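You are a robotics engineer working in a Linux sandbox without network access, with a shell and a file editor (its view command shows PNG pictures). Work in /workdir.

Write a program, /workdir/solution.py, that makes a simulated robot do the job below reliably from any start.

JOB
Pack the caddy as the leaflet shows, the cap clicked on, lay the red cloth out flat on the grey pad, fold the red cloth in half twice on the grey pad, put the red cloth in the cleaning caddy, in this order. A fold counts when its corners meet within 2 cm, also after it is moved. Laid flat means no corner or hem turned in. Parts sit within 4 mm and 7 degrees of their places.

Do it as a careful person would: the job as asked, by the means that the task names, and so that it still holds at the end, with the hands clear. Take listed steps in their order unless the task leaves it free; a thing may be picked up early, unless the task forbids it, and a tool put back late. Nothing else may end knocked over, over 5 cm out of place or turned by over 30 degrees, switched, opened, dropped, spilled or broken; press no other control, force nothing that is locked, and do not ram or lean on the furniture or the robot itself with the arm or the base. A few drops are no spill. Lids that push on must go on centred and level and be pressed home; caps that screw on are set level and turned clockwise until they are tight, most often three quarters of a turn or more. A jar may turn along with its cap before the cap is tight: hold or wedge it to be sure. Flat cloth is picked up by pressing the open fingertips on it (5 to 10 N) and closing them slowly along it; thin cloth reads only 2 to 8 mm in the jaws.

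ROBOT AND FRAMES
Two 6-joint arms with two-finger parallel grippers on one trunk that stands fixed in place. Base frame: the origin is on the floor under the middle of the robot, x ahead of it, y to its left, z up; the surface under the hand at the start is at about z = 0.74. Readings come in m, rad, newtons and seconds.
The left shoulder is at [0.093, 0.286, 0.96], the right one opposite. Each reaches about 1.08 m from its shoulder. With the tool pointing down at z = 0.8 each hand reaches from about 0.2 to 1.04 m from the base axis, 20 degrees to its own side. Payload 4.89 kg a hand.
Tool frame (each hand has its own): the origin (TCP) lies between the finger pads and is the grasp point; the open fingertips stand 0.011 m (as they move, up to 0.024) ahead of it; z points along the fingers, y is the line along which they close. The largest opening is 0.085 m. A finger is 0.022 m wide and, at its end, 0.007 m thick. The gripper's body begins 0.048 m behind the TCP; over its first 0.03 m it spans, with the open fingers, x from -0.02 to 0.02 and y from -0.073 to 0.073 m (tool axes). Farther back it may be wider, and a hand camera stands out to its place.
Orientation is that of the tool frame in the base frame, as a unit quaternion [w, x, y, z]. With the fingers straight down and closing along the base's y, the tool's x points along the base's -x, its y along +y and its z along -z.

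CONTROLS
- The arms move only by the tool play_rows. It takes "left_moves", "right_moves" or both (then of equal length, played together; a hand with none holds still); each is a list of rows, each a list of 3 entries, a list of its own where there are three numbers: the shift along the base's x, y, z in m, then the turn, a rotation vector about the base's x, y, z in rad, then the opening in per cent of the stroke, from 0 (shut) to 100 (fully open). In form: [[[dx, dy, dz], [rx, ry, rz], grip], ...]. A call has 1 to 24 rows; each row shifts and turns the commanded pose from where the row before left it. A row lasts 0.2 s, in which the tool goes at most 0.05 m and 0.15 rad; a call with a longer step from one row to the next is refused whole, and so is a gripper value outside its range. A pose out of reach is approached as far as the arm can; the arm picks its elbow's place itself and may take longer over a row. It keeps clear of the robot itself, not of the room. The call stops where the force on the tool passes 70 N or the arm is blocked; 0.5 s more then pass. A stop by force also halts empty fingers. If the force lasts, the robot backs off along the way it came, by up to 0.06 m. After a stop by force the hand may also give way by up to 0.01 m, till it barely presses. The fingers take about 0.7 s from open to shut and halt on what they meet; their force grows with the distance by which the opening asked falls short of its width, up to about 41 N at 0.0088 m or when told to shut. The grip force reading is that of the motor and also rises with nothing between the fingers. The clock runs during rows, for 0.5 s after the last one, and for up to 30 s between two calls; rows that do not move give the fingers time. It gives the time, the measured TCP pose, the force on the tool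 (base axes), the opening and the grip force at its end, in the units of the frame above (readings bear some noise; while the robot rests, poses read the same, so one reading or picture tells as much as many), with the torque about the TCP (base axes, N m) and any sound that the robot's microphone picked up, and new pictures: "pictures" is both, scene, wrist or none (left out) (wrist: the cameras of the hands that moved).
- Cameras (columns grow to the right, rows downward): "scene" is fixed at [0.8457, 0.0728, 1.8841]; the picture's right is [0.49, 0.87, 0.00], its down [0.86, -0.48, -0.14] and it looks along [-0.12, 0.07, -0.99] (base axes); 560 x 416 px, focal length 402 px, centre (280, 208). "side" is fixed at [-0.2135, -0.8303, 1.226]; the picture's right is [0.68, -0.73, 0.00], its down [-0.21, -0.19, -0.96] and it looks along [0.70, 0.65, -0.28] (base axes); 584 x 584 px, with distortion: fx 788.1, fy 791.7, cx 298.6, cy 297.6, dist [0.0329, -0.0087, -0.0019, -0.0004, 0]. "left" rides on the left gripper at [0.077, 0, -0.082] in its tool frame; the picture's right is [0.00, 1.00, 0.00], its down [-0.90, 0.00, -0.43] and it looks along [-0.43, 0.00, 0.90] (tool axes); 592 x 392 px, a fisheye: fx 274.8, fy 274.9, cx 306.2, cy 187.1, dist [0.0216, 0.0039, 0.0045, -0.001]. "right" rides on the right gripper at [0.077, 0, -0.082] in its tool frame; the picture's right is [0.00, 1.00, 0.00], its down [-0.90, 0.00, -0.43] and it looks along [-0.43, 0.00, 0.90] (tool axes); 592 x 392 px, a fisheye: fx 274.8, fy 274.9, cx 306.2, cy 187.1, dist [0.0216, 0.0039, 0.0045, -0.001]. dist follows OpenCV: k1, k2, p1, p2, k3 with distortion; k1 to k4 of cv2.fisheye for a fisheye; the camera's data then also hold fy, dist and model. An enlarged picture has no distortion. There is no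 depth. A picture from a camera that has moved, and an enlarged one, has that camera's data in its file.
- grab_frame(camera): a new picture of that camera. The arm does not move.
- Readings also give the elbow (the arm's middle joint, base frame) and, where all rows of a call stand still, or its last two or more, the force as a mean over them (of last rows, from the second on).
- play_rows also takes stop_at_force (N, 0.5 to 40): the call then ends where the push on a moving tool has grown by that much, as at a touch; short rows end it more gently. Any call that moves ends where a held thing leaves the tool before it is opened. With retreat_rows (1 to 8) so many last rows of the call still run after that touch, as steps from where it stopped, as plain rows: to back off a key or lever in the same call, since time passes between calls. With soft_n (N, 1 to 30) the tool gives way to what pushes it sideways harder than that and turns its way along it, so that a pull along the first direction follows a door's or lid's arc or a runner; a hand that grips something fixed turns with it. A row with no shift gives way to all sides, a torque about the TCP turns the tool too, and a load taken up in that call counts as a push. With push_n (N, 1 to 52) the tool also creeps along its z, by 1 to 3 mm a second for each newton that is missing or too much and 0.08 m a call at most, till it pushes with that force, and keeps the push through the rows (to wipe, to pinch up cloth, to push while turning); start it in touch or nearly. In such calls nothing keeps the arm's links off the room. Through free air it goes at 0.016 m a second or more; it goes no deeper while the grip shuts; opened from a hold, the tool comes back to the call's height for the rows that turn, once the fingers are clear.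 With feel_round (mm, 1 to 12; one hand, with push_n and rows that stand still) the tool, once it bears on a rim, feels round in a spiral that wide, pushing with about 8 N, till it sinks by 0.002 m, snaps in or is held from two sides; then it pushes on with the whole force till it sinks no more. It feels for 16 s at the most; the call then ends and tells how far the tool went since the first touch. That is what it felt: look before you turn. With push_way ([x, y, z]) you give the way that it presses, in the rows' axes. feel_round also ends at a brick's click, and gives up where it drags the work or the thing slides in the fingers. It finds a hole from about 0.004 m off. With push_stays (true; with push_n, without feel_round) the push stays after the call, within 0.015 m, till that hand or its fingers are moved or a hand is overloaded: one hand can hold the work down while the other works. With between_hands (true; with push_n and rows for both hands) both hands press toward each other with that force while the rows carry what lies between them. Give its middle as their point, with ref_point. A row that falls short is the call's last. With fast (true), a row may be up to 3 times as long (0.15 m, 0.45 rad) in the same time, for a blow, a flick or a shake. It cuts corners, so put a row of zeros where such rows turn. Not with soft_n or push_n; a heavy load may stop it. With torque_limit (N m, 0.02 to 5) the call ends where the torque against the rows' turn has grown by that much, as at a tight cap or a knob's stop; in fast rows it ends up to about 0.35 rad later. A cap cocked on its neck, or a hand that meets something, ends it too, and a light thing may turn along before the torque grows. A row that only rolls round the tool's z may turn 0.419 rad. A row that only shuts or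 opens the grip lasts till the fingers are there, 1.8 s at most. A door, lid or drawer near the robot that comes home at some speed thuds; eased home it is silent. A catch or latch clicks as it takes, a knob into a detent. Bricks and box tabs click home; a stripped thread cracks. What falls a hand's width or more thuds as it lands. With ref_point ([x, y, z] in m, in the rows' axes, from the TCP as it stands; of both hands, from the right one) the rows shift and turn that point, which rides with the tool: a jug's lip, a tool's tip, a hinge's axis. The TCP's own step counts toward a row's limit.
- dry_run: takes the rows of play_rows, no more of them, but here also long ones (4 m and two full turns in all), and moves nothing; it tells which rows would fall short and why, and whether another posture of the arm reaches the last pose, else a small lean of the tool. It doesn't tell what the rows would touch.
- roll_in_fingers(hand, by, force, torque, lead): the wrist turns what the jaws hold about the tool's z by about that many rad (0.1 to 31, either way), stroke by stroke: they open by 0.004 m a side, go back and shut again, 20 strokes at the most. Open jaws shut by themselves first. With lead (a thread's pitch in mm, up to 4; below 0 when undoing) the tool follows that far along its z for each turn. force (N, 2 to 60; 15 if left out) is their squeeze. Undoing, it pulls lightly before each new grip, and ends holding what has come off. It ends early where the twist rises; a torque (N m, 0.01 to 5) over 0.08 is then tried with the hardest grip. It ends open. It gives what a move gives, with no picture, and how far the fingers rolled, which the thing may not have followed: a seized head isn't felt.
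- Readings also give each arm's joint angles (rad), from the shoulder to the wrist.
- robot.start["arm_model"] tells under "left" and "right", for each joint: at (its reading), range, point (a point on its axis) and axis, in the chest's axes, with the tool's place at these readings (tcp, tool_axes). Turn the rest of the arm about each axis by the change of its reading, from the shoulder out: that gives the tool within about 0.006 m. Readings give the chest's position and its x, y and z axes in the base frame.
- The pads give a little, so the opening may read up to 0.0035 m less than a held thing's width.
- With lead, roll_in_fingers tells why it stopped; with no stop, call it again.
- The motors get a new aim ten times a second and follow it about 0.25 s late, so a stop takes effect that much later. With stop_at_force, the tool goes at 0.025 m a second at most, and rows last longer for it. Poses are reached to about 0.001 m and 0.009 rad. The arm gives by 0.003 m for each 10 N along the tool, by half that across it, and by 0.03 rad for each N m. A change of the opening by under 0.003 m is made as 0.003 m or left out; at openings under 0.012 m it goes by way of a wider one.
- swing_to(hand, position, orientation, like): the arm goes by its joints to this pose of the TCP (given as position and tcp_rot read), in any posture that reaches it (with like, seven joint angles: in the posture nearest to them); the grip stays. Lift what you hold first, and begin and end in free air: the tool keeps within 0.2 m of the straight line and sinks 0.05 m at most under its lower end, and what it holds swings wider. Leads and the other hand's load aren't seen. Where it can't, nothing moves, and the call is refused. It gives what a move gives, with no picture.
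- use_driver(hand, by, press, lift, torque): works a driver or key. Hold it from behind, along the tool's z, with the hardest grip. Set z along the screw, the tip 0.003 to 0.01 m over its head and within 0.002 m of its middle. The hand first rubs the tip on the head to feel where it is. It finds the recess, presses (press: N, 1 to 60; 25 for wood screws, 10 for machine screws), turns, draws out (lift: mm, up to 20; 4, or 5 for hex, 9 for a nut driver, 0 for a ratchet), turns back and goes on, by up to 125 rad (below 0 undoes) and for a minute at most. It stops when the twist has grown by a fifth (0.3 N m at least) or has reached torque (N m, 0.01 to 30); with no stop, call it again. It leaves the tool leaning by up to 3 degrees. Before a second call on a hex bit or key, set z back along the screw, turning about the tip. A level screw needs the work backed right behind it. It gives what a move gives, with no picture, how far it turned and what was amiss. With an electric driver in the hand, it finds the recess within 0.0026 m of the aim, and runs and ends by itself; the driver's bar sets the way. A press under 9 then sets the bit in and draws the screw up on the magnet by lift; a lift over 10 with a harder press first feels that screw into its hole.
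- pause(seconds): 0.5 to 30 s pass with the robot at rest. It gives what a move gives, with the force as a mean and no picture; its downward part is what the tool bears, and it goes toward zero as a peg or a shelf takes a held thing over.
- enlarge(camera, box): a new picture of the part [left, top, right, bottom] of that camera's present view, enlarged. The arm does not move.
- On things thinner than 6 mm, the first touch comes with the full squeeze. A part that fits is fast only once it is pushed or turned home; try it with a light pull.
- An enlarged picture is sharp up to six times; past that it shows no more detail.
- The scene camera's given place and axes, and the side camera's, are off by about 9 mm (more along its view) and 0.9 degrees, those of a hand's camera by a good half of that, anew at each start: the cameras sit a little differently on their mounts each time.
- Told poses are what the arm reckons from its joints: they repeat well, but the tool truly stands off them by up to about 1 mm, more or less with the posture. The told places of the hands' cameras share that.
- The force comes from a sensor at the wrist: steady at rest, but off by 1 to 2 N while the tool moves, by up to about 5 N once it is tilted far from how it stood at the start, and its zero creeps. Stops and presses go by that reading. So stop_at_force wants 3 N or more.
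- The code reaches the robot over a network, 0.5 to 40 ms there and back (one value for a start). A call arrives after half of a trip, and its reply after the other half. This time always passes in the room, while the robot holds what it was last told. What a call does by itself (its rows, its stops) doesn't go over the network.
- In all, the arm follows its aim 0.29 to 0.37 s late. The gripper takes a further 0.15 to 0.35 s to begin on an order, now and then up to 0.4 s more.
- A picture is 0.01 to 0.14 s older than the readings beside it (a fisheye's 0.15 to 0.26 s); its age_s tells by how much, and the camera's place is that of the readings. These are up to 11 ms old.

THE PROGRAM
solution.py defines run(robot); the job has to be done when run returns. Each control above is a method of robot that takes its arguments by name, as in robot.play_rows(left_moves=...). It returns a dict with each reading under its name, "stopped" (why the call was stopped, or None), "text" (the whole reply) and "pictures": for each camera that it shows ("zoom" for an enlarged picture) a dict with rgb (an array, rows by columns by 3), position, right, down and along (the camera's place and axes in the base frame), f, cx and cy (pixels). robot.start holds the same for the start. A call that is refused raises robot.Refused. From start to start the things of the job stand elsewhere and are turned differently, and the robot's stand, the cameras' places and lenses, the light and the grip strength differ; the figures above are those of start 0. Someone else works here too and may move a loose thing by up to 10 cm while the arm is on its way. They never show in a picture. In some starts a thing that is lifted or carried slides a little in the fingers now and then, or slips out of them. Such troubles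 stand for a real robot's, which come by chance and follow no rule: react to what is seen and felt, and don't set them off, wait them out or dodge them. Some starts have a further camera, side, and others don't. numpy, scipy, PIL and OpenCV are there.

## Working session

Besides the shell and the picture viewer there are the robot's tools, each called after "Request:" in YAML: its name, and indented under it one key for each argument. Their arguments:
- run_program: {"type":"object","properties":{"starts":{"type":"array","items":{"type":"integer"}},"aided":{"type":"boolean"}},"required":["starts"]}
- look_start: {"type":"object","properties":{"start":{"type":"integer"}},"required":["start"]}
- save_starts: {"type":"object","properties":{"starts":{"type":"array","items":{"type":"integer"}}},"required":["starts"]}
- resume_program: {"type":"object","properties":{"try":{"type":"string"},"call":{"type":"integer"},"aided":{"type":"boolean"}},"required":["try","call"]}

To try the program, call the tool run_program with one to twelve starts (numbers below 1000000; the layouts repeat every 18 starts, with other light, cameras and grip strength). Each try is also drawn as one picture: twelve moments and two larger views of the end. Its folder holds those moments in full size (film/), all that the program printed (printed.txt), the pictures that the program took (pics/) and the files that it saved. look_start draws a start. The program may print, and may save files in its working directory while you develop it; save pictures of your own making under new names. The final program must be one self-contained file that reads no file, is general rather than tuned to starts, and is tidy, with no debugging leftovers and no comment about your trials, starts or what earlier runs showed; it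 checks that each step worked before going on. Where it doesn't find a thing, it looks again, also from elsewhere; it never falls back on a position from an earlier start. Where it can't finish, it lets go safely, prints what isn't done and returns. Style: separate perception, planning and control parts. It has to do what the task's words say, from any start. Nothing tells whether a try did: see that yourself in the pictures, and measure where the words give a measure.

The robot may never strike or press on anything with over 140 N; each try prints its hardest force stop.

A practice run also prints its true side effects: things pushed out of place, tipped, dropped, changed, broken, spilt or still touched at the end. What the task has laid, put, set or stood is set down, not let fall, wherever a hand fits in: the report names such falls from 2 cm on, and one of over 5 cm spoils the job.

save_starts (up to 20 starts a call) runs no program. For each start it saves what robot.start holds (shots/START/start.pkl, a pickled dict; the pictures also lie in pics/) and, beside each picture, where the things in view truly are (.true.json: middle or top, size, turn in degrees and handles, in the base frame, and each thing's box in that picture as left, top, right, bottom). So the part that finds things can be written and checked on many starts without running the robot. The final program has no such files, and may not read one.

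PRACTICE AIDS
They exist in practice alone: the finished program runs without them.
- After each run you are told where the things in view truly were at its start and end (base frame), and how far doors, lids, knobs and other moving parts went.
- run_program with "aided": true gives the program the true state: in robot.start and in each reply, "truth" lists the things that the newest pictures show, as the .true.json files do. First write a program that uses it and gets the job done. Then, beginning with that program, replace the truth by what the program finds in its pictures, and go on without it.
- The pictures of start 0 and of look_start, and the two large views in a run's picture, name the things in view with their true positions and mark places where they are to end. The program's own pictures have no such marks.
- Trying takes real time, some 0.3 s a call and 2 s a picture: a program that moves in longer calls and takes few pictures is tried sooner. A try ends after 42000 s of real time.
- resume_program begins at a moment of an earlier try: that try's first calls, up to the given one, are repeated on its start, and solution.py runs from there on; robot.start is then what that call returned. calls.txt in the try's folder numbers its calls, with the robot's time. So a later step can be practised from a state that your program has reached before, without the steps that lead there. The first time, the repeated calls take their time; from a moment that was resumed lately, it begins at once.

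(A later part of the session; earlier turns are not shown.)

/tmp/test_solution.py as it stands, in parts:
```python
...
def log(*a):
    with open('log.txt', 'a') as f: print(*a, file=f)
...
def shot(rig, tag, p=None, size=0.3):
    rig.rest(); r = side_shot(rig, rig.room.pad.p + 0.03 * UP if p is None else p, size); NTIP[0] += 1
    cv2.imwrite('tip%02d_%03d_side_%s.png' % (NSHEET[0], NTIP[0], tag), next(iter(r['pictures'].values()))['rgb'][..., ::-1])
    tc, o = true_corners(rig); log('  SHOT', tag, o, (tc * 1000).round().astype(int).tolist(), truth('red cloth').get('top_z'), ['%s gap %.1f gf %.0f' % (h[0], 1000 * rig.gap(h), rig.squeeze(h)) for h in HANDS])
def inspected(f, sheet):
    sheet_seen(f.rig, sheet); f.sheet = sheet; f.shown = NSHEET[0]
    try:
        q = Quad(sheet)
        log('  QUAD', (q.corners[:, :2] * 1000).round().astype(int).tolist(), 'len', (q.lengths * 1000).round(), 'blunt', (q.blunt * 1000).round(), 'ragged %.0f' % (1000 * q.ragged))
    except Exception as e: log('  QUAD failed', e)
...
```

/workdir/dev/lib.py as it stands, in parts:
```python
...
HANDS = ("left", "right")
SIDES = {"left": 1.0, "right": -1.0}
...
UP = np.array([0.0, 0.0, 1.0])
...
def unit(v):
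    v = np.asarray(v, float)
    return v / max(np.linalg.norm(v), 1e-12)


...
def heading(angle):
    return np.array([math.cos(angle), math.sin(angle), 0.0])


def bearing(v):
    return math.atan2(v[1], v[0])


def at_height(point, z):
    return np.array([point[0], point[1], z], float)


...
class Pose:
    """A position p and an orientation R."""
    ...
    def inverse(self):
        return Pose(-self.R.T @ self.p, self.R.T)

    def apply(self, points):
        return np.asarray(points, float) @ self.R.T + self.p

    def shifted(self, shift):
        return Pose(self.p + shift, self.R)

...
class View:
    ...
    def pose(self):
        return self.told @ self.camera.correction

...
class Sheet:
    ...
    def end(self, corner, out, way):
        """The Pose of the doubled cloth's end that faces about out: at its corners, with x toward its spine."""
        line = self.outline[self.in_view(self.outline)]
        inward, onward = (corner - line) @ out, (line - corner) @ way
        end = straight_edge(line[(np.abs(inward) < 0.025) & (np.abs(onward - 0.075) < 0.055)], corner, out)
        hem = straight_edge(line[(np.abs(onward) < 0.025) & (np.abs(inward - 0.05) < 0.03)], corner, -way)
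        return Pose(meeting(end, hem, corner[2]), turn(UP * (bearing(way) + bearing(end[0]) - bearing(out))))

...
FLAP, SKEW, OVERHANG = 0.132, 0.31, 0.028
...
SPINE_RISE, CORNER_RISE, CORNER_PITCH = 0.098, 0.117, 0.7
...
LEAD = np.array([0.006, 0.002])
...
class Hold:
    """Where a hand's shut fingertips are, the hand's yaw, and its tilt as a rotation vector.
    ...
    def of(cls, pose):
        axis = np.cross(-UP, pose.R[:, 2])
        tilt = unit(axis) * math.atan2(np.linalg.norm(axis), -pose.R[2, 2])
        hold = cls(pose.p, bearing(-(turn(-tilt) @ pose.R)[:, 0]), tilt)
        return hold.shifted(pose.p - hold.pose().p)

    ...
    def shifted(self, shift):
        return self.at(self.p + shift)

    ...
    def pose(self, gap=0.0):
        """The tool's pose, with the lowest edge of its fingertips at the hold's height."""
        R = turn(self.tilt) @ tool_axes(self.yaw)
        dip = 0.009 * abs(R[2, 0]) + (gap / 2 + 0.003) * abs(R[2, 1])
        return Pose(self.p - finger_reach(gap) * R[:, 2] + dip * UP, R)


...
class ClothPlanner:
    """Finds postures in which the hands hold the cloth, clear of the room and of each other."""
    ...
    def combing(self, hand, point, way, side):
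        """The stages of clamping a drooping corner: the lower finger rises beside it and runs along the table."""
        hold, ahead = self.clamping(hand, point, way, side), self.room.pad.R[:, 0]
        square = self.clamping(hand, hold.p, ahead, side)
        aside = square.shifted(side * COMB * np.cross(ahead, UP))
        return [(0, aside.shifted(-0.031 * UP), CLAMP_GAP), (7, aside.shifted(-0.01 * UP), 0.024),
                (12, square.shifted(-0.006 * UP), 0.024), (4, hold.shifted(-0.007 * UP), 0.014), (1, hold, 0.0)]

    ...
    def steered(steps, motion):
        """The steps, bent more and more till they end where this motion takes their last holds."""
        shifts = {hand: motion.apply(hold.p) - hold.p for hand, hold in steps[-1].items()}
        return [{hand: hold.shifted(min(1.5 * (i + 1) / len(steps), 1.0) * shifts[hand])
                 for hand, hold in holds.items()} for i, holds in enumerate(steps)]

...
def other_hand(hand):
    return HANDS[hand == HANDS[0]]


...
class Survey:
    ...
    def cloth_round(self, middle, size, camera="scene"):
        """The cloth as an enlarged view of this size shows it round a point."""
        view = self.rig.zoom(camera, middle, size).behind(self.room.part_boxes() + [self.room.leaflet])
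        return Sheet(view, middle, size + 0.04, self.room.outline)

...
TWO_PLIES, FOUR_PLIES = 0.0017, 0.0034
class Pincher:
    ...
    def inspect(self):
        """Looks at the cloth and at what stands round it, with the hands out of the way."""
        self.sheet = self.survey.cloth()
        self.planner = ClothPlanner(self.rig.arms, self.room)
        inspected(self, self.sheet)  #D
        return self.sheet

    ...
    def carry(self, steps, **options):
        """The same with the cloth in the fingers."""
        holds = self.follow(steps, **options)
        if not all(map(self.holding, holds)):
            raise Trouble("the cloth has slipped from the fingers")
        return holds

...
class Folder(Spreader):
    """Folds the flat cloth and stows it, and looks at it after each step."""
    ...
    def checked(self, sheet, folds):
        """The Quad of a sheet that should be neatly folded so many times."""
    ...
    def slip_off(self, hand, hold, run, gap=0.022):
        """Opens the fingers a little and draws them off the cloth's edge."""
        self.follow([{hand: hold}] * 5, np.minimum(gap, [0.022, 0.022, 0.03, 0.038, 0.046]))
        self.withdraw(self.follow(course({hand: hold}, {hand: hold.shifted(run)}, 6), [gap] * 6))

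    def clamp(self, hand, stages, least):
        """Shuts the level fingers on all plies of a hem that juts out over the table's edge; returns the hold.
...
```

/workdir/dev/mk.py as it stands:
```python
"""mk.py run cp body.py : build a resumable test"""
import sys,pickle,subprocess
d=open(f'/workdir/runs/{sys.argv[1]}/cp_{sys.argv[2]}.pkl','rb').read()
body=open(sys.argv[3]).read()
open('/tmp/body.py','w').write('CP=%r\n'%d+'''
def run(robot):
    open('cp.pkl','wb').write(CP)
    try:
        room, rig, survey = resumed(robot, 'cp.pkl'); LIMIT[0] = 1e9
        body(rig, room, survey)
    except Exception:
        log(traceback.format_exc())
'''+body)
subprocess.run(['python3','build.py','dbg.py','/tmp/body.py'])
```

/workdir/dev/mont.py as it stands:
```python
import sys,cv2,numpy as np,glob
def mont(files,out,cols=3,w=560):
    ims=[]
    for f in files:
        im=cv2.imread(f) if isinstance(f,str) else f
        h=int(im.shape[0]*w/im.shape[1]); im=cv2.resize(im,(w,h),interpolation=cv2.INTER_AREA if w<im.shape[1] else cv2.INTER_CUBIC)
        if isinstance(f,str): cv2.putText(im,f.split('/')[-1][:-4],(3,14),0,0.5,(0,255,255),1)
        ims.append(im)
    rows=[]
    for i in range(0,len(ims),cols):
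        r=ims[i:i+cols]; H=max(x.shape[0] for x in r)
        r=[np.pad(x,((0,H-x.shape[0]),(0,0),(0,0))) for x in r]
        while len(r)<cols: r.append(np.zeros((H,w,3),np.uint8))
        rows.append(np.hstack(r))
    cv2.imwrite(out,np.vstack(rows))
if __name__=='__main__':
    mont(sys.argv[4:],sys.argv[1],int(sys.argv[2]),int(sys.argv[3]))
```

View /workdir/v/a.png

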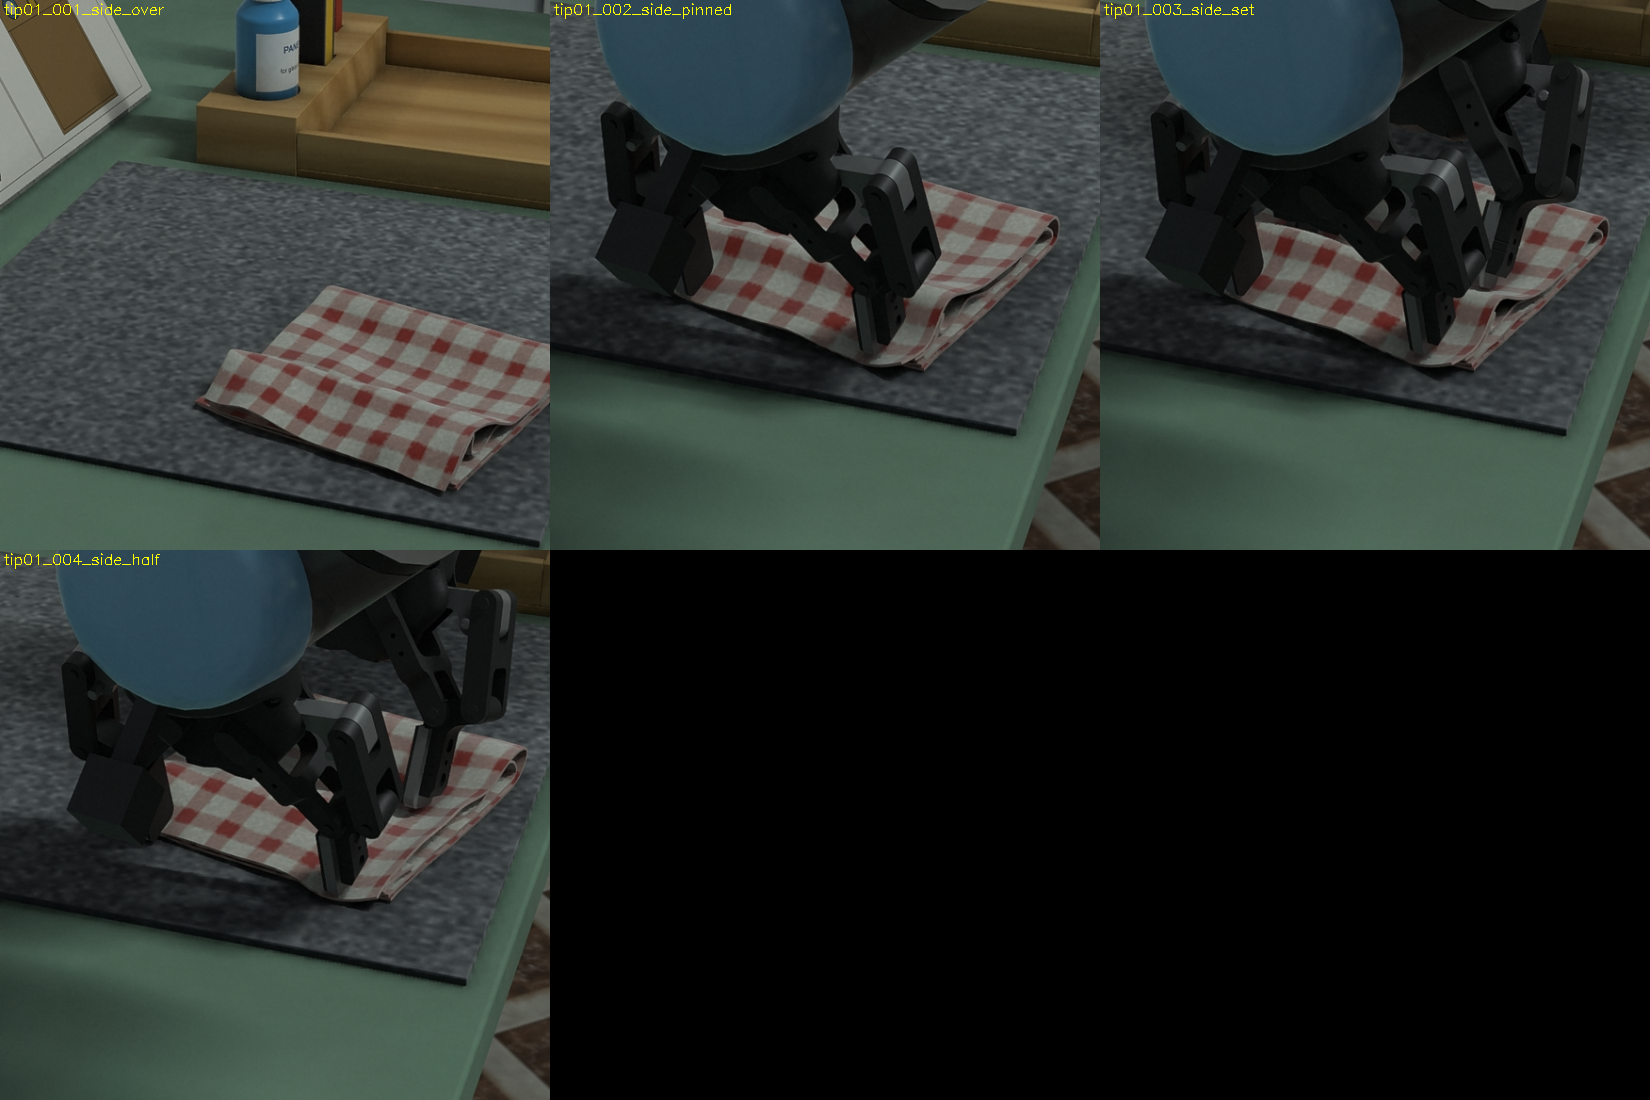

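```bash
cd /workdir/dev; cp ../v/solution_056.py ../solution.py; cat v_.py; cat var.py; cat build.py; cat src/40_cloth* | sed -n '/^class Quad/,$p'; grep -n "def end" -A22 src/40_cloth*
```

```text
KEYS, VARIANTS, TIME_LIMIT = {}, {}, 9000
"""var.py 'python dict of start -> variant' [limit]: writes v_.py"""
import sys,pickle,numpy as np
V=eval(sys.argv[1]); K={n:np.round(pickle.load(open(f'/workdir/shots/{n}/start.pkl','rb'))['pictures']['scene']['position'],4).tolist() for n in V}
open('/workdir/dev/v_.py','w').write('KEYS, VARIANTS, TIME_LIMIT = %r, %r, %s\n'%(K,V,sys.argv[2] if len(sys.argv)>2 else 1300))
import glob,sys,os
D=os.path.dirname(os.path.abspath(__file__))
def source(): return "\n\n".join(open(f).read().rstrip()+"\n" for f in sorted(glob.glob(D+'/src/*.py')))
def clean(): return ''.join(l for l in source().splitlines(True) if not l.rstrip().endswith('#D'))
if __name__=='__main__':
    s=source()
    open(D+'/lib.py','w').write(s)
    open(D+'/clean.py','w').write(clean())
    if sys.argv[1:]==['final']: s=clean(); sys.argv[1:]=[]
    for extra in sys.argv[1:]:
        s+="\n\n"+open(extra).read()
    compile(s,'solution.py','exec')
    open(D+'/../solution.py','w').write(s)
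    print(len(s.splitlines()),'lines')
class Quad:
    """Four straight edges fitted to a sheet's outline; edge i runs from corner i to the next.

    Edge 0 faces away from the robot. blunt tells how far each corner lies from the cloth;
    tucked allows for a corner that curls up, and so seems farther from the camera than it is.
    """

    def __init__(self, sheet):
        self.sheet, line, shown = sheet, sheet.outline, sheet.in_view(sheet.outline)
        middle, _, angle = cv2.minAreaRect((1000 * line[:, :2]).astype(np.float32))
        middle, edges = at_height(np.array(middle) / 1000, sheet.plan.z), []
        for quarter in range(4):
            out = heading(wrap(math.radians(angle), math.pi / 2) + quarter * math.pi / 2)
            depth, across = (line - middle) @ out, np.abs((line - middle) @ np.cross(UP, out))
            near = (depth > 0.6 * depth.max()) & (across < 0.85 * across.max())
            edges.append(straight_edge(line[near & shown if (near & shown).sum() > 40 else near], middle, out))
        self.outs, offsets = map(np.array, zip(*edges))
        self.corners = np.array([meeting(edges[i - 1], edges[i], middle[2]) for i in range(4)])
        self.middle = self.corners.mean(0)
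        self.lengths = np.linalg.norm(np.roll(self.corners, -1, 0) - self.corners, axis=1)
        self.blunt = cdist(self.corners, line).min(1) * sheet.in_view(self.corners)
        slants = [unit(c - self.middle) @ (c - sheet.eye) / (sheet.eye - c)[2] for c in self.corners]
        self.tucked = np.maximum(self.blunt + 0.01 * np.array(slants), 0.0)
        self.rim, self.strays = line[shown], np.abs((offsets - line[shown] @ self.outs.T).min(1))
        self.ragged = self.strays.max(initial=0.0)  #D

    def midpoint(self, edge):
        return (self.corners[edge] + self.corners[(edge + 1) % 4]) / 2

    def flaw(self, folds, leeway=0.0):
        """Why this is not the whole cloth, lying neatly with so many folds; None if it is.

        The first fold lies at edge 0; while it is the only one, a hand holds it and it may be uneven.
        """
        along, across, ragged = LIMITS[folds]
        if not all(least - leeway < side < most for side, (least, most) in zip(self.lengths, (along, across) * 2)):
            return "its sides measure %s mm" % np.round(1000 * self.lengths).astype(int).tolist()
        if not folds and self.sheet.share < 0.989 - 4 * leeway:
            return "it is rucked"
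        points, misses = np.vstack([self.rim, self.corners]), np.append(self.strays, self.blunt - 0.003)
        if misses[(points - self.middle) @ self.outs[0] < (0.035 if folds == 1 else 1.0)].max() > ragged + leeway:
            return "its outline is ragged"
        return None
164:    def ends(self):
165-        """The two points of the outline that lie farthest apart."""
166-        points = self.outline[::3]
167-        return points[list(np.unravel_index(cdist(points, points).argmax(), (len(points),) * 2))]
168-
169-    def at(self, layer, points):
170-        """What a layer of the plan holds at these points."""
171-        cells = np.clip(self.plan.cell(points).round().astype(int), 0, len(layer) - 1)
172-        return layer[cells[:, 1], cells[:, 0]]
173-
174-    def in_view(self, points):
175-        """Which of the points are well away from the table's edge and from what hides the cloth."""
176-        return self.at(cv2.erode(self.seen.astype(np.uint8), disc(6)), points) > 0
177-
178-    def breadth(self, origin, out, beyond):
179-        """How broad the cloth is from this far on, going from the origin in the direction out."""
180-        line = self.outline[(self.outline - origin) @ out > beyond]
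181-        return np.ptp(line @ np.cross(UP, out)) if len(line) else 0.0
182-
183:    def end(self, corner, out, way):
184-        """The Pose of the doubled cloth's end that faces about out: at its corners, with x toward its spine."""
185-        line = self.outline[self.in_view(self.outline)]
186-        inward, onward = (corner - line) @ out, (line - corner) @ way
187-        end = straight_edge(line[(np.abs(inward) < 0.025) & (np.abs(onward - 0.075) < 0.055)], corner, out)
188-        hem = straight_edge(line[(np.abs(onward) < 0.025) & (np.abs(inward - 0.05) < 0.03)], corner, -way)
189-        return Pose(meeting(end, hem, corner[2]), turn(UP * (bearing(way) + bearing(end[0]) - bearing(out))))
190-
191-    def depth(self, points):
192-        """How far inside the outline the points lie; below zero outside."""
193-        return (np.where(self.at(self.mask, points) > 0, 1.0, -1.0)
194-                * cdist(np.asarray(points)[:, :2], self.outline[:, :2]).min(1))
195-
196-
197-class Quad:
198-    """Four straight edges fitted to a sheet's outline; edge i runs from corner i to the next.
199-
200-    Edge 0 faces away from the robot. blunt tells how far each corner lies from the cloth;
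201-    tucked allows for a corner that curls up, and so seems farther from the camera than it is.
202-    """
203-
204-    def __init__(self, sheet):
205-        self.sheet, line, shown = sheet, sheet.outline, sheet.in_view(sheet.outline)
```

```bash
cd /workdir/dev; sed -n 1,170p src/72_survey.py; for r in ../runs/050_start*; do grep -h CHECKPOINT $r/log.txt | awk '{printf "%s:%s/%s ", $2,int($4),$NF}'; echo; done
```

```text
# ======================================================================================
# Control: looking
# ======================================================================================

class Survey:
    """Takes pictures, and keeps the room up to date with what they show."""

    def __init__(self, rig, room):
        self.rig, self.room = rig, room
        self.views = {part: [] for part in PARTS}
        self.phantoms = []
        self.cap_known = False

    def begin(self):
        """Finds the pad and the table, and from the pad's outline how each camera sits on its mount."""
        rig, room = self.rig, self.room
        rig.move(PARKING)
        scene = rig.look("scene")
        room.pad = seen = Pad.spot(scene) or self.search_pad()
        room.leaflet = spot_leaflet(scene, room.pad)
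        for _ in range(2):
            views = self.pad_views("left") + self.pad_views("right")
            guess = next(filter(None, map(Pad.spot, views)), room.pad)
            room.pad, shares = calibrate(guess, views, 0.05, 0.01)
            log("calibrated", room.pad.p, np.round(shares, 2))  #D
            if np.median(shares) > 0.6:
                break
        room.pad = calibrate(self.touch_pad(), views, 0.005)[0]
        log("touched", room.pad.p)  #D
        rig.park()
        aim_camera(scene, seen.p, room.pad.p)
        calibrate(room.pad, [rig.zoom("scene", room.pad.p, 0.56)], 1e-5)
        room.outline = spot_table(scene, room.pad)
        runs = np.arange(Pad.SIDE / 2, 0.4, 0.002)
        room.brink = runs[within(room.outline, room.pad.apply(np.outer(runs, [-1, 0, 0])))].max(initial=runs[0])
        self.touch_brink()

    def search_pad(self):
        """Looks for the pad again, then with each hand's camera from high up."""
        rig = self.rig
        pad = Pad.spot(rig.look("scene"))
        for hand in HANDS:
            if pad is None:
                rig.move({hand: Pose([0.55, 0.12 * SIDES[hand], 1.15], tool_axes())})
                pad = Pad.spot(rig.look(hand))
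                rig.move({hand: PARKING[hand]})
        if pad is None:
            raise Hopeless("the grey pad is not to be seen")
        return pad

    def touch_brink(self):
        """Feels with the side of the shut fingers just where the table ends."""
        rig, room = self.rig, self.room
        ahead = room.pad.R[:, 0]
        tool = Pose(room.pad.apply([-room.brink - 0.011, -0.05, finger_reach(0.0) - 0.018]),
                    tool_axes(bearing(ahead)))
        rig.travel("right", tool.shifted(-0.04 * ahead), 0.0)
        touched = (rig.move({"right": tool.shifted(-0.008 * ahead)}, step=0.005, stop_at_force=4.0)
                   or rig.move({"right": tool.shifted(0.012 * ahead)}, step=0.001, stop_at_force=3.0))
        if touched:
            room.brink -= (rig.pose("right").p - tool.p) @ ahead
        log("brink", touched, room.brink, room.pad.p[0] - room.brink, rig.force("right"))  #D
        rig.move({"right": tool.shifted(-0.04 * ahead)})

    def touch_pad(self):
        """The pad's pose, with its height as the shut fingertips feel it."""
        rig, pad = self.rig, self.room.pad
        tool = Pose(pad.apply([-0.08, -0.06, finger_reach(0.0)]), tool_axes())
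        rig.travel("right", tool.raised(0.04), 0.0)
        touched = (rig.move({"right": tool.raised(0.006)}, step=0.005, stop_at_force=4.0)
                   or rig.move({"right": tool.raised(-0.008)}, step=0.001, stop_at_force=3.0))
        height = rig.pose("right").p[2] - tool.p[2]
        rig.move({"right": tool.raised(0.04)})
        return pad.raised(height) if touched and abs(height) < 0.006 else pad

    def pad_views(self, hand):
        """Views of the pad from all round, taken with one hand."""
        rig, side, views = self.rig, SIDES[hand], []
        rig.park(other_hand(hand))
        for yaws, leans in (((0.0,), (0.45,)), ((-1.5 * side, -1.2 * side), (-0.2, 0.0, 0.2)),
                            ((0.0,), (-0.1, 0.1)), ((1.5 * side, 1.2 * side), (-0.2, 0.0, 0.2)),
                            ((2.6 * side, 2.2 * side), (-0.5, -0.7))):
            pose = plan_look(rig.arms[hand], rig.cameras[hand].mount, self.room.pad.p, 0.38,
                             self.room, yaws, leans)
            if pose:
                rig.travel(hand, pose)
                views.append(rig.look(hand))
        return views

    def screened(self, view, without=None):
        return view.behind(self.room.boxes(without, cloth=False))

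    def overview(self):
        """Finds the caddy, the leaflet, the loose parts and the cloth with the scene camera."""
        rig, room = self.rig, self.room
        rig.park()
        scene = rig.look("scene")
        room.leaflet = spot_leaflet(scene, room.pad)
        guesses = list(filter(None, [Caddy.spot(scene, room.table), room.caddy])) or [self.search_caddy()]
        zooms, fits = [rig.zoom("scene", guesses[0].raised(Caddy.HEIGHT).p, 0.42)], []
        for room.caddy in guesses:
            fits.append(Caddy.refine(room.caddy, [zooms[0].behind(room.part_boxes())], 0.01))
        log("  caddy fits", [round(fit[1], 2) for fit in fits])  #D
        room.caddy = max(fits, key=lambda fit: fit[1])[0]
        earlier, room.loose = room.loose, {}
        for part in (BOTTLE, ERASER, BRUSH, CAP):
            if part in room.packed:
                continue
            hints = [scene.on_level(middle, room.table + 0.02)
                     for middle in colour_blobs(self.screened(scene), part.key, room.outline)[:3]]
            best = FAIR_FIT
            for hint in ([earlier[part].p] if part in earlier else []) + hints:
                view = next((z for z in zooms if z.frames(hint, 75)), None)
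                if view is None:
                    view = rig.zoom("scene", hint, 0.42)
                    zooms.append(view)
                best = max(best, self.spot(part, view, best))
                if best > SURE_FIT:
                    break
        room.heap = spot_heap(scene.behind(room.part_boxes()), room.table, room.outline)
        told(self)  #D

    def places(self, near):
        """Points all over the table, from this one outward."""
        pad = self.room.pad
        grid = pad.apply(brick((-0.08, 0.14), (-0.55, -0.3, 0.0, 0.3, 0.55), (0.0,)))
        return [at_height(near, pad.p[2])] + sorted(grid, key=lambda point: np.linalg.norm(point - near))

    def scan(self, near):
        """Yields enlarged views of the whole table from above."""
        self.rig.park()
        for point in self.places(near):
            yield self.rig.zoom("scene", point, 0.42)

    def sweep(self, near):
        """Yields slanting views of the whole table, taken with the hands from two sides."""
        for yaws, point in itertools.product(((0.0, 0.6, -0.6), (1.3, -1.3)), self.places(near)):
            hand = HANDS[int(point[1] < self.room.pad.p[1])]
            if self.peer(hand, point, 0.36, yaws=yaws, leans=(0.3, 0.45, 0.15, 0.0)):
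                yield self.rig.zoom(hand, point, 0.42)

    def search_caddy(self):
        """Looks for the caddy with the hands' cameras."""
        for view in self.sweep(self.room.pad.p):
            caddy = Caddy.spot(self.rig.look(view.camera.name), self.room.table)
            if caddy:
                self.rig.park()
                return caddy
        raise Hopeless("the caddy is not to be seen")

    def cloth(self):
        """Finds the caddy and the cloth, and takes the cloth's shape; with a hand's camera if need be."""
        room = self.room
        self.overview()
        for view in itertools.chain([None], self.sweep(room.pad.p)):
            if view:
                room.heap = spot_heap(view.behind(room.part_boxes()), room.table, room.outline)
            if room.heap:
                middle = at_height(room.heap.pose.p, room.level_at(room.heap.pose.p) + 0.002)
                size = max(2 * np.linalg.norm(room.heap.half[:2]) + 0.06, 0.3)
                sheet = self.cloth_round(middle, size, view.camera.name if view else "scene")
                if sheet.share:
                    return sheet
        raise Hopeless("the cloth is not to be seen")

    def cloth_round(self, middle, size, camera="scene"):
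        """The cloth as an enlarged view of this size shows it round a point."""
        view = self.rig.zoom(camera, middle, size).behind(self.room.part_boxes() + [self.room.leaflet])
        return Sheet(view, middle, size + 0.04, self.room.outline)

begin:77/71 bottle:127/130 cap:199/206 eraser:277/285 brush:325/337 flat:537/1073 fold1:593/1279 fold2:637/1478 stowed:701/1667 
begin:75/74 bottle:150/168 cap:221/256 eraser:300/337 brush:345/389 flat:614/1587 fold1:662/1743 fold2:705/1899 flat:2308/8570 fold1:2359/8789 
begin:74/74 bottle:125/133 cap:192/210 eraser:270/290 brush:316/345 flat:667/1710 fold1:717/1933 fold2:760/2124 stowed:823/2329 
begin:71/70 bottle:195/222 cap:265/294 eraser:340/376 brush:382/422 flat:1015/2977 fold1:1069/3223 fold2:1110/3425 stowed:1174/3654 
begin:75/70 bottle:151/164 cap:245/261 eraser:326/348 brush:373/399 flat:670/1373 fold1:721/1548 fold2:763/1718 stowed:826/1940 
begin:77/75 bottle:129/136 cap:202/217 eraser:286/302 brush:334/352 flat:581/1202 fold1:632/1423 fold2:674/1614 stowed:738/1805 
begin:72/66 bottle:117/119 cap:212/222 eraser:292/305 brush:338/356 flat:539/1016 fold1:594/1224 fold2:637/1457 stowed:701/1662 
begin:74/68 bottle:152/164 cap:224/238 eraser:352/365 brush:397/422 
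begin:77/71 bottle:151/159 cap:223/234 eraser:301/313 brush:375/391 
begin:68/63 bottle:147/153 cap:216/225 eraser:296/308 brush:343/368 flat:519/909 fold1:575/1108 fold2:618/1316 stowed:686/1527 
begin:76/73 bottle:127/134 cap:311/353 eraser:535/605 brush:610/694 flat:766/1149 fold1:821/1361 fold2:864/1560 stowed:927/1758 
begin:74/70 bottle:150/164 cap:221/239 eraser:305/328 brush:353/381 flat:594/1086 fold1:649/1290 fold2:691/1493 stowed:755/1673 
```

```bash
cd /workdir/dev; sed -n 300,356p ../runs/056_start121/calls.txt | tr '\n' ';'; echo; grep -n "LIMITS" -B2 -A3 src/40_cloth.py | head -30; sed -n '/^class Sheet/,/def hems/p' src/40_cloth.py; grep -n "def straight_edge" -A16 src/40_cloth.py
```

```text
300 565.8 s play_rows;301 569.5 s play_rows;302 570.5 s pause;303 570.5 s grab_frame;304 570.9 s enlarge;305 571.0 s enlarge;306 575.0 s play_rows;307 579.6 s play_rows;308 582.0 s play_rows;309 583.8 s play_rows;310 585.7 s play_rows;311 587.6 s play_rows;312 591.5 s play_rows;313 592.6 s play_rows;314 597.0 s play_rows;315 601.3 s play_rows;316 602.3 s pause;317 602.3 s grab_frame;318 602.8 s enlarge;319 602.9 s enlarge;320 607.3 s play_rows;321 612.1 s play_rows;322 614.1 s play_rows;323 616.0 s play_rows;324 618.9 s play_rows;325 620.8 s play_rows;326 626.2 s play_rows;327 627.7 s play_rows;328 633.2 s play_rows;329 638.5 s play_rows;330 640.1 s play_rows;331 642.0 s play_rows;332 642.9 s play_rows;333 648.5 s play_rows;334 650.9 s play_rows;335 652.0 s pause;336 652.0 s enlarge;337 653.4 s play_rows;338 656.1 s play_rows;339 661.4 s play_rows;340 662.9 s play_rows;341 663.7 s play_rows;342 667.2 s play_rows;343 668.2 s pause;344 668.3 s enlarge;345 671.8 s play_rows;346 673.5 s play_rows;347 675.4 s play_rows;348 676.3 s play_rows;349 677.9 s play_rows;350 679.8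 s play_rows;351 680.7 s play_rows;352 684.2 s play_rows;353 688.9 s play_rows;354 689.9 s pause;355 689.9 s grab_frame;356 690.3 s enlarge;
5-CLOTH_SIDE = 0.296
6-# With no, one and two folds: the limits of the sides along and across the first fold, and of unevenness.
7:LIMITS = (((0.286, 0.308), (0.286, 0.308), 0.008),
8-          ((0.284, 0.307), (0.138, 0.156), 0.01),
9-          ((0.126, 0.163), (0.138, 0.163), 0.014))
10-
--
229-        The first fold lies at edge 0; while it is the only one, a hand holds it and it may be uneven.
230-        """
231:        along, across, ragged = LIMITS[folds]
232-        if not all(least - leeway < side < most for side, (least, most) in zip(self.lengths, (along, across) * 2)):
233-            return "its sides measure %s mm" % np.round(1000 * self.lengths).astype(int).tolist()
234-        if not folds and self.sheet.share < 0.989 - 4 * leeway:
class Sheet:
    """The cloth as one view shows it, laid onto a level plane; share is how much of it lies open."""

    STEP = 0.001

    def __init__(self, view, centre, size, table):
        self.plan, self.eye = Plan(centre, size, self.STEP), view.pose.p
        self.rgb = cv2.GaussianBlur(self.plan.picture(view), (0, 0), 0.8)
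        self.colours = Colours(self.rgb)
        self.seen = self.plan.seen(view) & within(table, self.plan.points, -0.004)
        self.mask = self.segment()
        self.share = self.mask.sum() * (self.STEP / CLOTH_SIDE) ** 2
        self.outline = np.zeros((0, 3))
        if self.share:
            contour = cv2.findContours(self.mask, cv2.RETR_EXTERNAL, cv2.CHAIN_APPROX_NONE)[0][0]
            self.outline = self.evenly(self.plan.point(contour[:, 0]))

    def segment(self):
        """The checks that are red or pink, and the white ones among and beside them."""
        colours = self.colours
        pink = cv2.morphologyEx((colours.pink & self.seen).astype(np.uint8), cv2.MORPH_OPEN, disc(1))
        labels, count = ndimage.label(cv2.morphologyEx(pink, cv2.MORPH_CLOSE, disc(10)))
        sizes = np.bincount(labels.ravel(), minlength=2)[1:]
        if sizes.max() * self.STEP ** 2 < 0.001:
            return np.zeros_like(pink)
        core = ndimage.binary_fill_holes(labels == 1 + sizes.argmax()).astype(np.uint8)
        weight = (core & pink).astype(np.float32)
        red = self.rgb[..., 0]
        usual = cv2.blur(red * weight, (61, 61)) / (cv2.blur(weight, (61, 61)) + 1e-6)
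        white = ((red > 0.72 * usual) & (colours.redness > -0.1) & ~colours.wood & ~colours.yellow
                 & (cv2.dilate(core, disc(22)) > 0) & self.seen)
        mask = cv2.morphologyEx((white | (weight > 0)).astype(np.uint8), cv2.MORPH_OPEN, disc(1))
        mask = cv2.morphologyEx(mask | cv2.erode(core, disc(5)), cv2.MORPH_CLOSE, disc(2))
        labels, _ = ndimage.label(mask)
        return ndimage.binary_fill_holes(
            labels == 1 + np.bincount(labels.ravel())[1:].argmax()).astype(np.uint8)

    def evenly(self, points):
        """A closed line, smoothed, counterclockwise and with a point for each millimetre."""
        points = ndimage.gaussian_filter1d(points, 1.2, axis=0, mode="wrap")
        if np.cross(points - points.mean(0), np.roll(points, -1, 0) - points)[:, 2].sum() < 0:
            points = points[::-1]
        points = np.vstack([points, points[:1]])
        run = np.append(0.0, np.cumsum(np.linalg.norm(np.diff(points, axis=0), axis=1)))
        return np.column_stack([np.interp(np.arange(0, run[-1], self.STEP), run, c) for c in points.T])

    def bends(self, reach=16):
        """By how much the outline turns left round each of its points."""
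        line = self.outline
        ahead, behind = np.roll(line, -reach, 0) - line, line - np.roll(line, reach, 0)
        return np.arctan2(np.cross(behind, ahead)[:, 2], (behind * ahead).sum(1))

    def alignment(self):
        """0 to 1 for each point of the outline: how well the checks run along it, as at a hem."""
        line = ndimage.gaussian_filter1d(self.outline, 6, axis=0, mode="wrap")
        inward = np.cross(UP, np.roll(line, -1, 0) - np.roll(line, 1, 0))
        inward /= np.linalg.norm(inward, axis=1, keepdims=True)
        cells = self.plan.cell(line[:, None] + np.arange(0.003, 0.0245, self.STEP)[:, None] * inward[:, None])
        strip = cv2.remap(self.colours.redness.astype(np.float32), *np.float32(cells.transpose(2, 0, 1)),
                          cv2.INTER_LINEAR)

        def along(values):
            return ndimage.uniform_filter1d(values, 43, axis=0, mode="wrap")

        base = along(strip).mean(1) ** 2
        stripes = along(strip).var(1) * np.maximum(along(strip.mean(1) ** 2) - base, 0.0)
        return 2 * np.sqrt(stripes) / (along((strip ** 2).mean(1)) - base + 1e-9)

    def hems(self):
30:def straight_edge(points, origin, out):
31-    """The outward normal and the offset of the line through points that face about this way from the origin."""
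32-    side = np.cross(UP, out)
33-    depth, across, weights = (points - origin) @ out, (points - origin) @ side, np.ones(len(points))
34-    if len(points) < 20:
35-        raise Trouble("an edge of the cloth is not to be seen")
36-    for scale in (0.008, 0.004, 0.002, 0.002):
37-        slope, offset = np.polyfit(across, depth, 1, w=weights)
38-        inside = offset + slope * across - depth
39-        weights = 1 / (1 + (inside / np.where(inside > 0, scale, 2 * scale)) ** 2)
40-    normal = unit(out - slope * side)
41-    return normal, normal @ (origin + offset * out)
42-
43-
44-def meeting(first, second, height):
45-    """Where two straight edges meet."""
46-    return at_height(np.linalg.solve([first[0][:2], second[0][:2]], [first[1], second[1]]), height)
```

```bash
cd /workdir/dev; cat > b_f2.py <<'EOF'
VAR = dict(exp=1.4, power=0.75, short=0.0, stops=(17, 20, 23, 25, 27, 28))
def turning(planner, holds, keeper, middle, way):
    steps, across = [], np.cross(UP, way)
    for part in np.arange(1, 29) / 28:
        side = math.cos(math.pi * part) * 0.4 + (1 - 2 * part) * 0.6
        height = 1 - side ** 1.1 if side > 0 else (1 - (-side) ** VAR['exp']) ** VAR['power']
        steps.append({})
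        for hand, hold in holds.items():
            rise, roll, pitch = (SPINE_RISE, 1, 0.0) if hand == keeper else (CORNER_RISE, -1, CORNER_PITCH)
            arm, landing = (hold.p - middle) @ across, planner.room.pad.p[2] + 0.01 - hold.p[2]
            short = math.copysign(VAR['short'], arm) * min(side, 0.0) * (hand == keeper)
            steps[-1][hand] = Hold(hold.p + (arm * (side - 1) - short) * across + (rise * height + part * landing) * UP,
                                   hold.yaw + SIDES[keeper] * roll * part * math.pi,
                                   hold.tilt + pitch * max(2 * part - 1, 0.0) * across)
    return steps

def fold2(self, quad, keeper, spine):
    planner, free, side = self.planner, other_hand(keeper), SIDES[keeper]
    near, far = quad.corners[[2, 3][::int(side)]]
    outward = unit(near - far)
    way = side * np.cross(outward, UP)
    corners = self.clamp(free, planner.combing(free, near - 0.012 * outward, way, side), TWO_PLIES)
    holds = {keeper: spine, free: corners}
    log('arms', [round((h.p - (near + far) / 2) @ outward, 4) for h in holds.values()])
    steps, lay = turning(planner, holds, keeper, (near + far) / 2, way), quad.sheet.end(far, -outward, way)
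    self.carry(steps[:14])
    shot(self.rig, "mid", quad.middle + 0.05 * UP, 0.3)
    sheet = self.survey.cloth_round(far + 0.07 * (way + outward), 0.26)
    lies = sheet.end(far, -outward, way)
    log("  crept", lay.p, lies.p, np.degrees(bearing((lies @ lay.inverse()).R[:, 0])))
    rest = planner.steered(steps[14:], lies.shifted(LEAD @ [-way, outward]) @ lay.inverse())
    at = 14
    for stop in VAR['stops']:
        holds = self.carry(rest[at - 14:stop - 14]); at = stop
        sheet = self.survey.cloth_round(far + 0.08 * (way + outward), 0.26); inspected(self, sheet)
        q = lies.inverse().apply(sheet.outline)
        log('  step', stop, 'widths', [int(1000 * np.abs(q[np.abs(q[:, 0] - x) < 0.004, 1]).max(initial=0)) for x in (0.02, 0.05, 0.075, 0.1, 0.13)])
        shot(self.rig, "s%d" % stop, far + 0.08 * (way + outward) + 0.03 * UP, 0.24)
    self.slip_off(keeper, holds[keeper], 0.03 * way + 0.012 * UP)
    shot(self.rig, "keeper_off", far + 0.08 * (way + outward) + 0.03 * UP, 0.24)
    self.slip_off(free, holds[free], -0.028 * way + 0.012 * UP)
    quad = self.checked(self.inspect(), 2)
    shot(self.rig, "end", far + 0.08 * (way + outward) + 0.03 * UP, 0.24)
    return quad

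def body(rig, room, survey):
    room.caddy = room.pad @ Pose([-0.01, -0.31, -0.004])
    f = Folder(rig, room, survey); f.planner = ClothPlanner(rig.arms, room); TIPS[0] = False
    keeper = HANDS[int(room.pad.p[1] < -0.02)]
    spine = Hold.of(rig.pose(keeper)); way = room.pad.R @ heading(SIDES[keeper] * SKEW)
    middle = at_height(spine.p - SIDES[keeper] * 0.131 * np.cross(UP, way) - 0.06 * way, room.pad.p[2] + 0.002)
    quad = f.checked(survey.cloth_round(middle, 0.4), 1)
    fold2(f, quad, keeper, spine)
EOF
python3 mk.py 056_start121 off b_f2.py
```

```text
3538 lines
```

Request:
resume_program:
  try: "056_start121"
  call: 335
  aided: true

```text
start 121: the program ran to its end; ended at 711 s after 62 calls; force stops 0; side effects: none; picture: runs/060_start121/film.png
truly, at the start (base frame, m): mister bottle middle [0.846, 0.19, 0.803], turned -123.0 degrees; felt eraser middle [0.95, 0.264, 0.782], turned 72.0 degrees; dusting brush middle [0.652, 0.276, 0.748], turned 16.0 degrees; mister cap middle [0.962, 0.385, 0.756], turned 24.0 degrees; red cloth middle [0.777, 0.235, 0.761], its own corners [[0.769, 0.342, 0.743], [0.82, 0.262, 0.749], [0.714, 0.131, 0.745], [0.745, 0.286, 0.745]], 23% lying open; grey pad top [0.78, -0.035, 0.744], turned -90.0 degrees; cleaning caddy top [0.739, -0.345, 0.746], turned -90.0 degrees; cleaning caddy middle [0.77, -0.345, 0.761], turned -90.0 degrees
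truly, at the end (base frame, m): mister bottle middle [0.875, -0.277, 0.811], turned -60.0 degrees; felt eraser middle [0.876, -0.348, 0.79], turned -90.0 degrees; dusting brush middle [0.875, -0.417, 0.816], turned 90.0 degrees; mister cap middle [0.875, -0.277, 0.864], turned 36.0 degrees; red cloth middle [0.701, 0.037, 0.749], its own corners [[0.648, 0.116, 0.745], [0.649, 0.115, 0.747], [0.649, 0.113, 0.75], [0.654, 0.122, 0.746]], 25% lying open; grey pad top [0.78, -0.035, 0.744], turned -90.0 degrees; cleaning caddy top [0.738, -0.345, 0.746], turned -90.0 degrees
```

```bash
cd /workdir/dev; grep -E "arms|crept|step|SHOT|FOLD|QUAD|Trace|Error" ../runs/060_start121/log.txt | cut -c1-170;  python3 mont.py ../v/a.png 4 450 ../runs/060_start121/tip*.png ../runs/060_start121/sheet0[2-7].png
```

```text
  QUAD [[696, -210], [793, 71], [653, 119], [552, -164]] len [297. 148. 300. 152.] blunt [5. 0. 3. 0.] ragged 3
FOLD 1 pairs 01 3 12 296 23 2 30 295 02 295 13 296
  SHOT clamp 0.51 [[652, 115, 745], [654, 115, 747], [559, -166, 744], [560, -166, 743]] 0.762 ['l gap 2.4 gf 42', 'r gap 2.4 gf 42']
arms [np.float64(0.1284), np.float64(0.138)]
  SHOT mid 0.29 [[650, 114, 745], [651, 113, 747], [611, -25, 884], [612, -26, 887]] 0.887 ['l gap 2.4 gf 42', 'r gap 2.4 gf 42']
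  crept [0.6544 0.1178 0.7456] [0.6517 0.116  0.7456] 3.541212619448856
  QUAD [[759, -74], [792, 77], [652, 117], [607, -33]] len [155. 146. 157. 158.] blunt [7. 0. 2. 2.] ragged 24
  step 17 widths [156, 155, 156, 155, 155]
  SHOT s17 0.28 [[650, 114, 745], [651, 113, 747], [622, 11, 873], [623, 11, 876]] 0.876 ['l gap 2.4 gf 41', 'r gap 2.4 gf 42']
  QUAD [[755, -65], [795, 77], [649, 117], [608, -26]] len [147. 151. 150. 152.] blunt [4. 1. 4. 3.] ragged 3
  step 20 widths [149, 148, 148, 148, 148]
  SHOT s20 0.27 [[650, 114, 745], [651, 113, 747], [633, 45, 853], [635, 46, 856]] 0.856 ['l gap 2.4 gf 42', 'r gap 2.4 gf 42']
  QUAD [[755, -57], [791, 78], [649, 117], [607, -22]] len [140. 147. 145. 152.] blunt [2. 0. 0. 3.] ragged 3
  step 23 widths [144, 142, 141, 141, 140]
  SHOT s23 0.26 [[650, 114, 745], [651, 113, 747], [642, 75, 827], [645, 77, 829]] 0.829 ['l gap 2.4 gf 42', 'r gap 2.4 gf 42']
  QUAD [[758, -50], [791, 79], [650, 115], [610, -12]] len [134. 145. 133. 152.] blunt [2. 0. 0. 3.] ragged 2
  step 25 widths [134, 133, 133, 133, 133]
  SHOT s25 0.24 [[650, 114, 745], [651, 113, 747], [648, 91, 807], [651, 94, 808]] 0.808 ['l gap 2.4 gf 42', 'r gap 2.4 gf 42']
  QUAD [[758, -50], [791, 78], [652, 121], [612, -11]] len [132. 146. 138. 151.] blunt [1. 0. 0. 3.] ragged 3
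  step 27 widths [133, 133, 133, 133, 132]
  SHOT s27 0.24 [[650, 114, 745], [651, 114, 747], [653, 105, 785], [656, 109, 785]] 0.785 ['l gap 2.4 gf 42', 'r gap 2.4 gf 42']
  QUAD [[758, -49], [793, 79], [651, 119], [613, -10]] len [133. 147. 134. 150.] blunt [2. 0. 0. 2.] ragged 3
  step 28 widths [131, 131, 131, 131, 131]
  SHOT s28 0.24 [[650, 115, 745], [651, 115, 747], [655, 110, 771], [659, 115, 770]] 0.771 ['l gap 2.4 gf 42', 'r gap 2.4 gf 42']
  SHOT keeper_off 0.24 [[648, 116, 745], [649, 115, 747], [654, 111, 770], [657, 115, 770]] 0.771 ['l gap 2.4 gf 42', 'r gap 22.4 gf 0']
  QUAD [[759, -48], [793, 83], [652, 123], [612, -10]] len [136. 146. 139. 151.] blunt [2. 2. 3. 2.] ragged 3
  QUAD [[759, -48], [793, 83], [652, 123], [612, -10]] len [136. 146. 139. 151.] blunt [2. 2. 3. 2.] ragged 3
FOLD 2 pairs 01 2 12 4 23 11 30 9 02 6 13 9
  SHOT end 0.25 [[648, 116, 745], [649, 115, 747], [649, 113, 750], [654, 122, 746]] 0.769 ['l gap 22.4 gf 0', 'r gap 22.4 gf 0']
```

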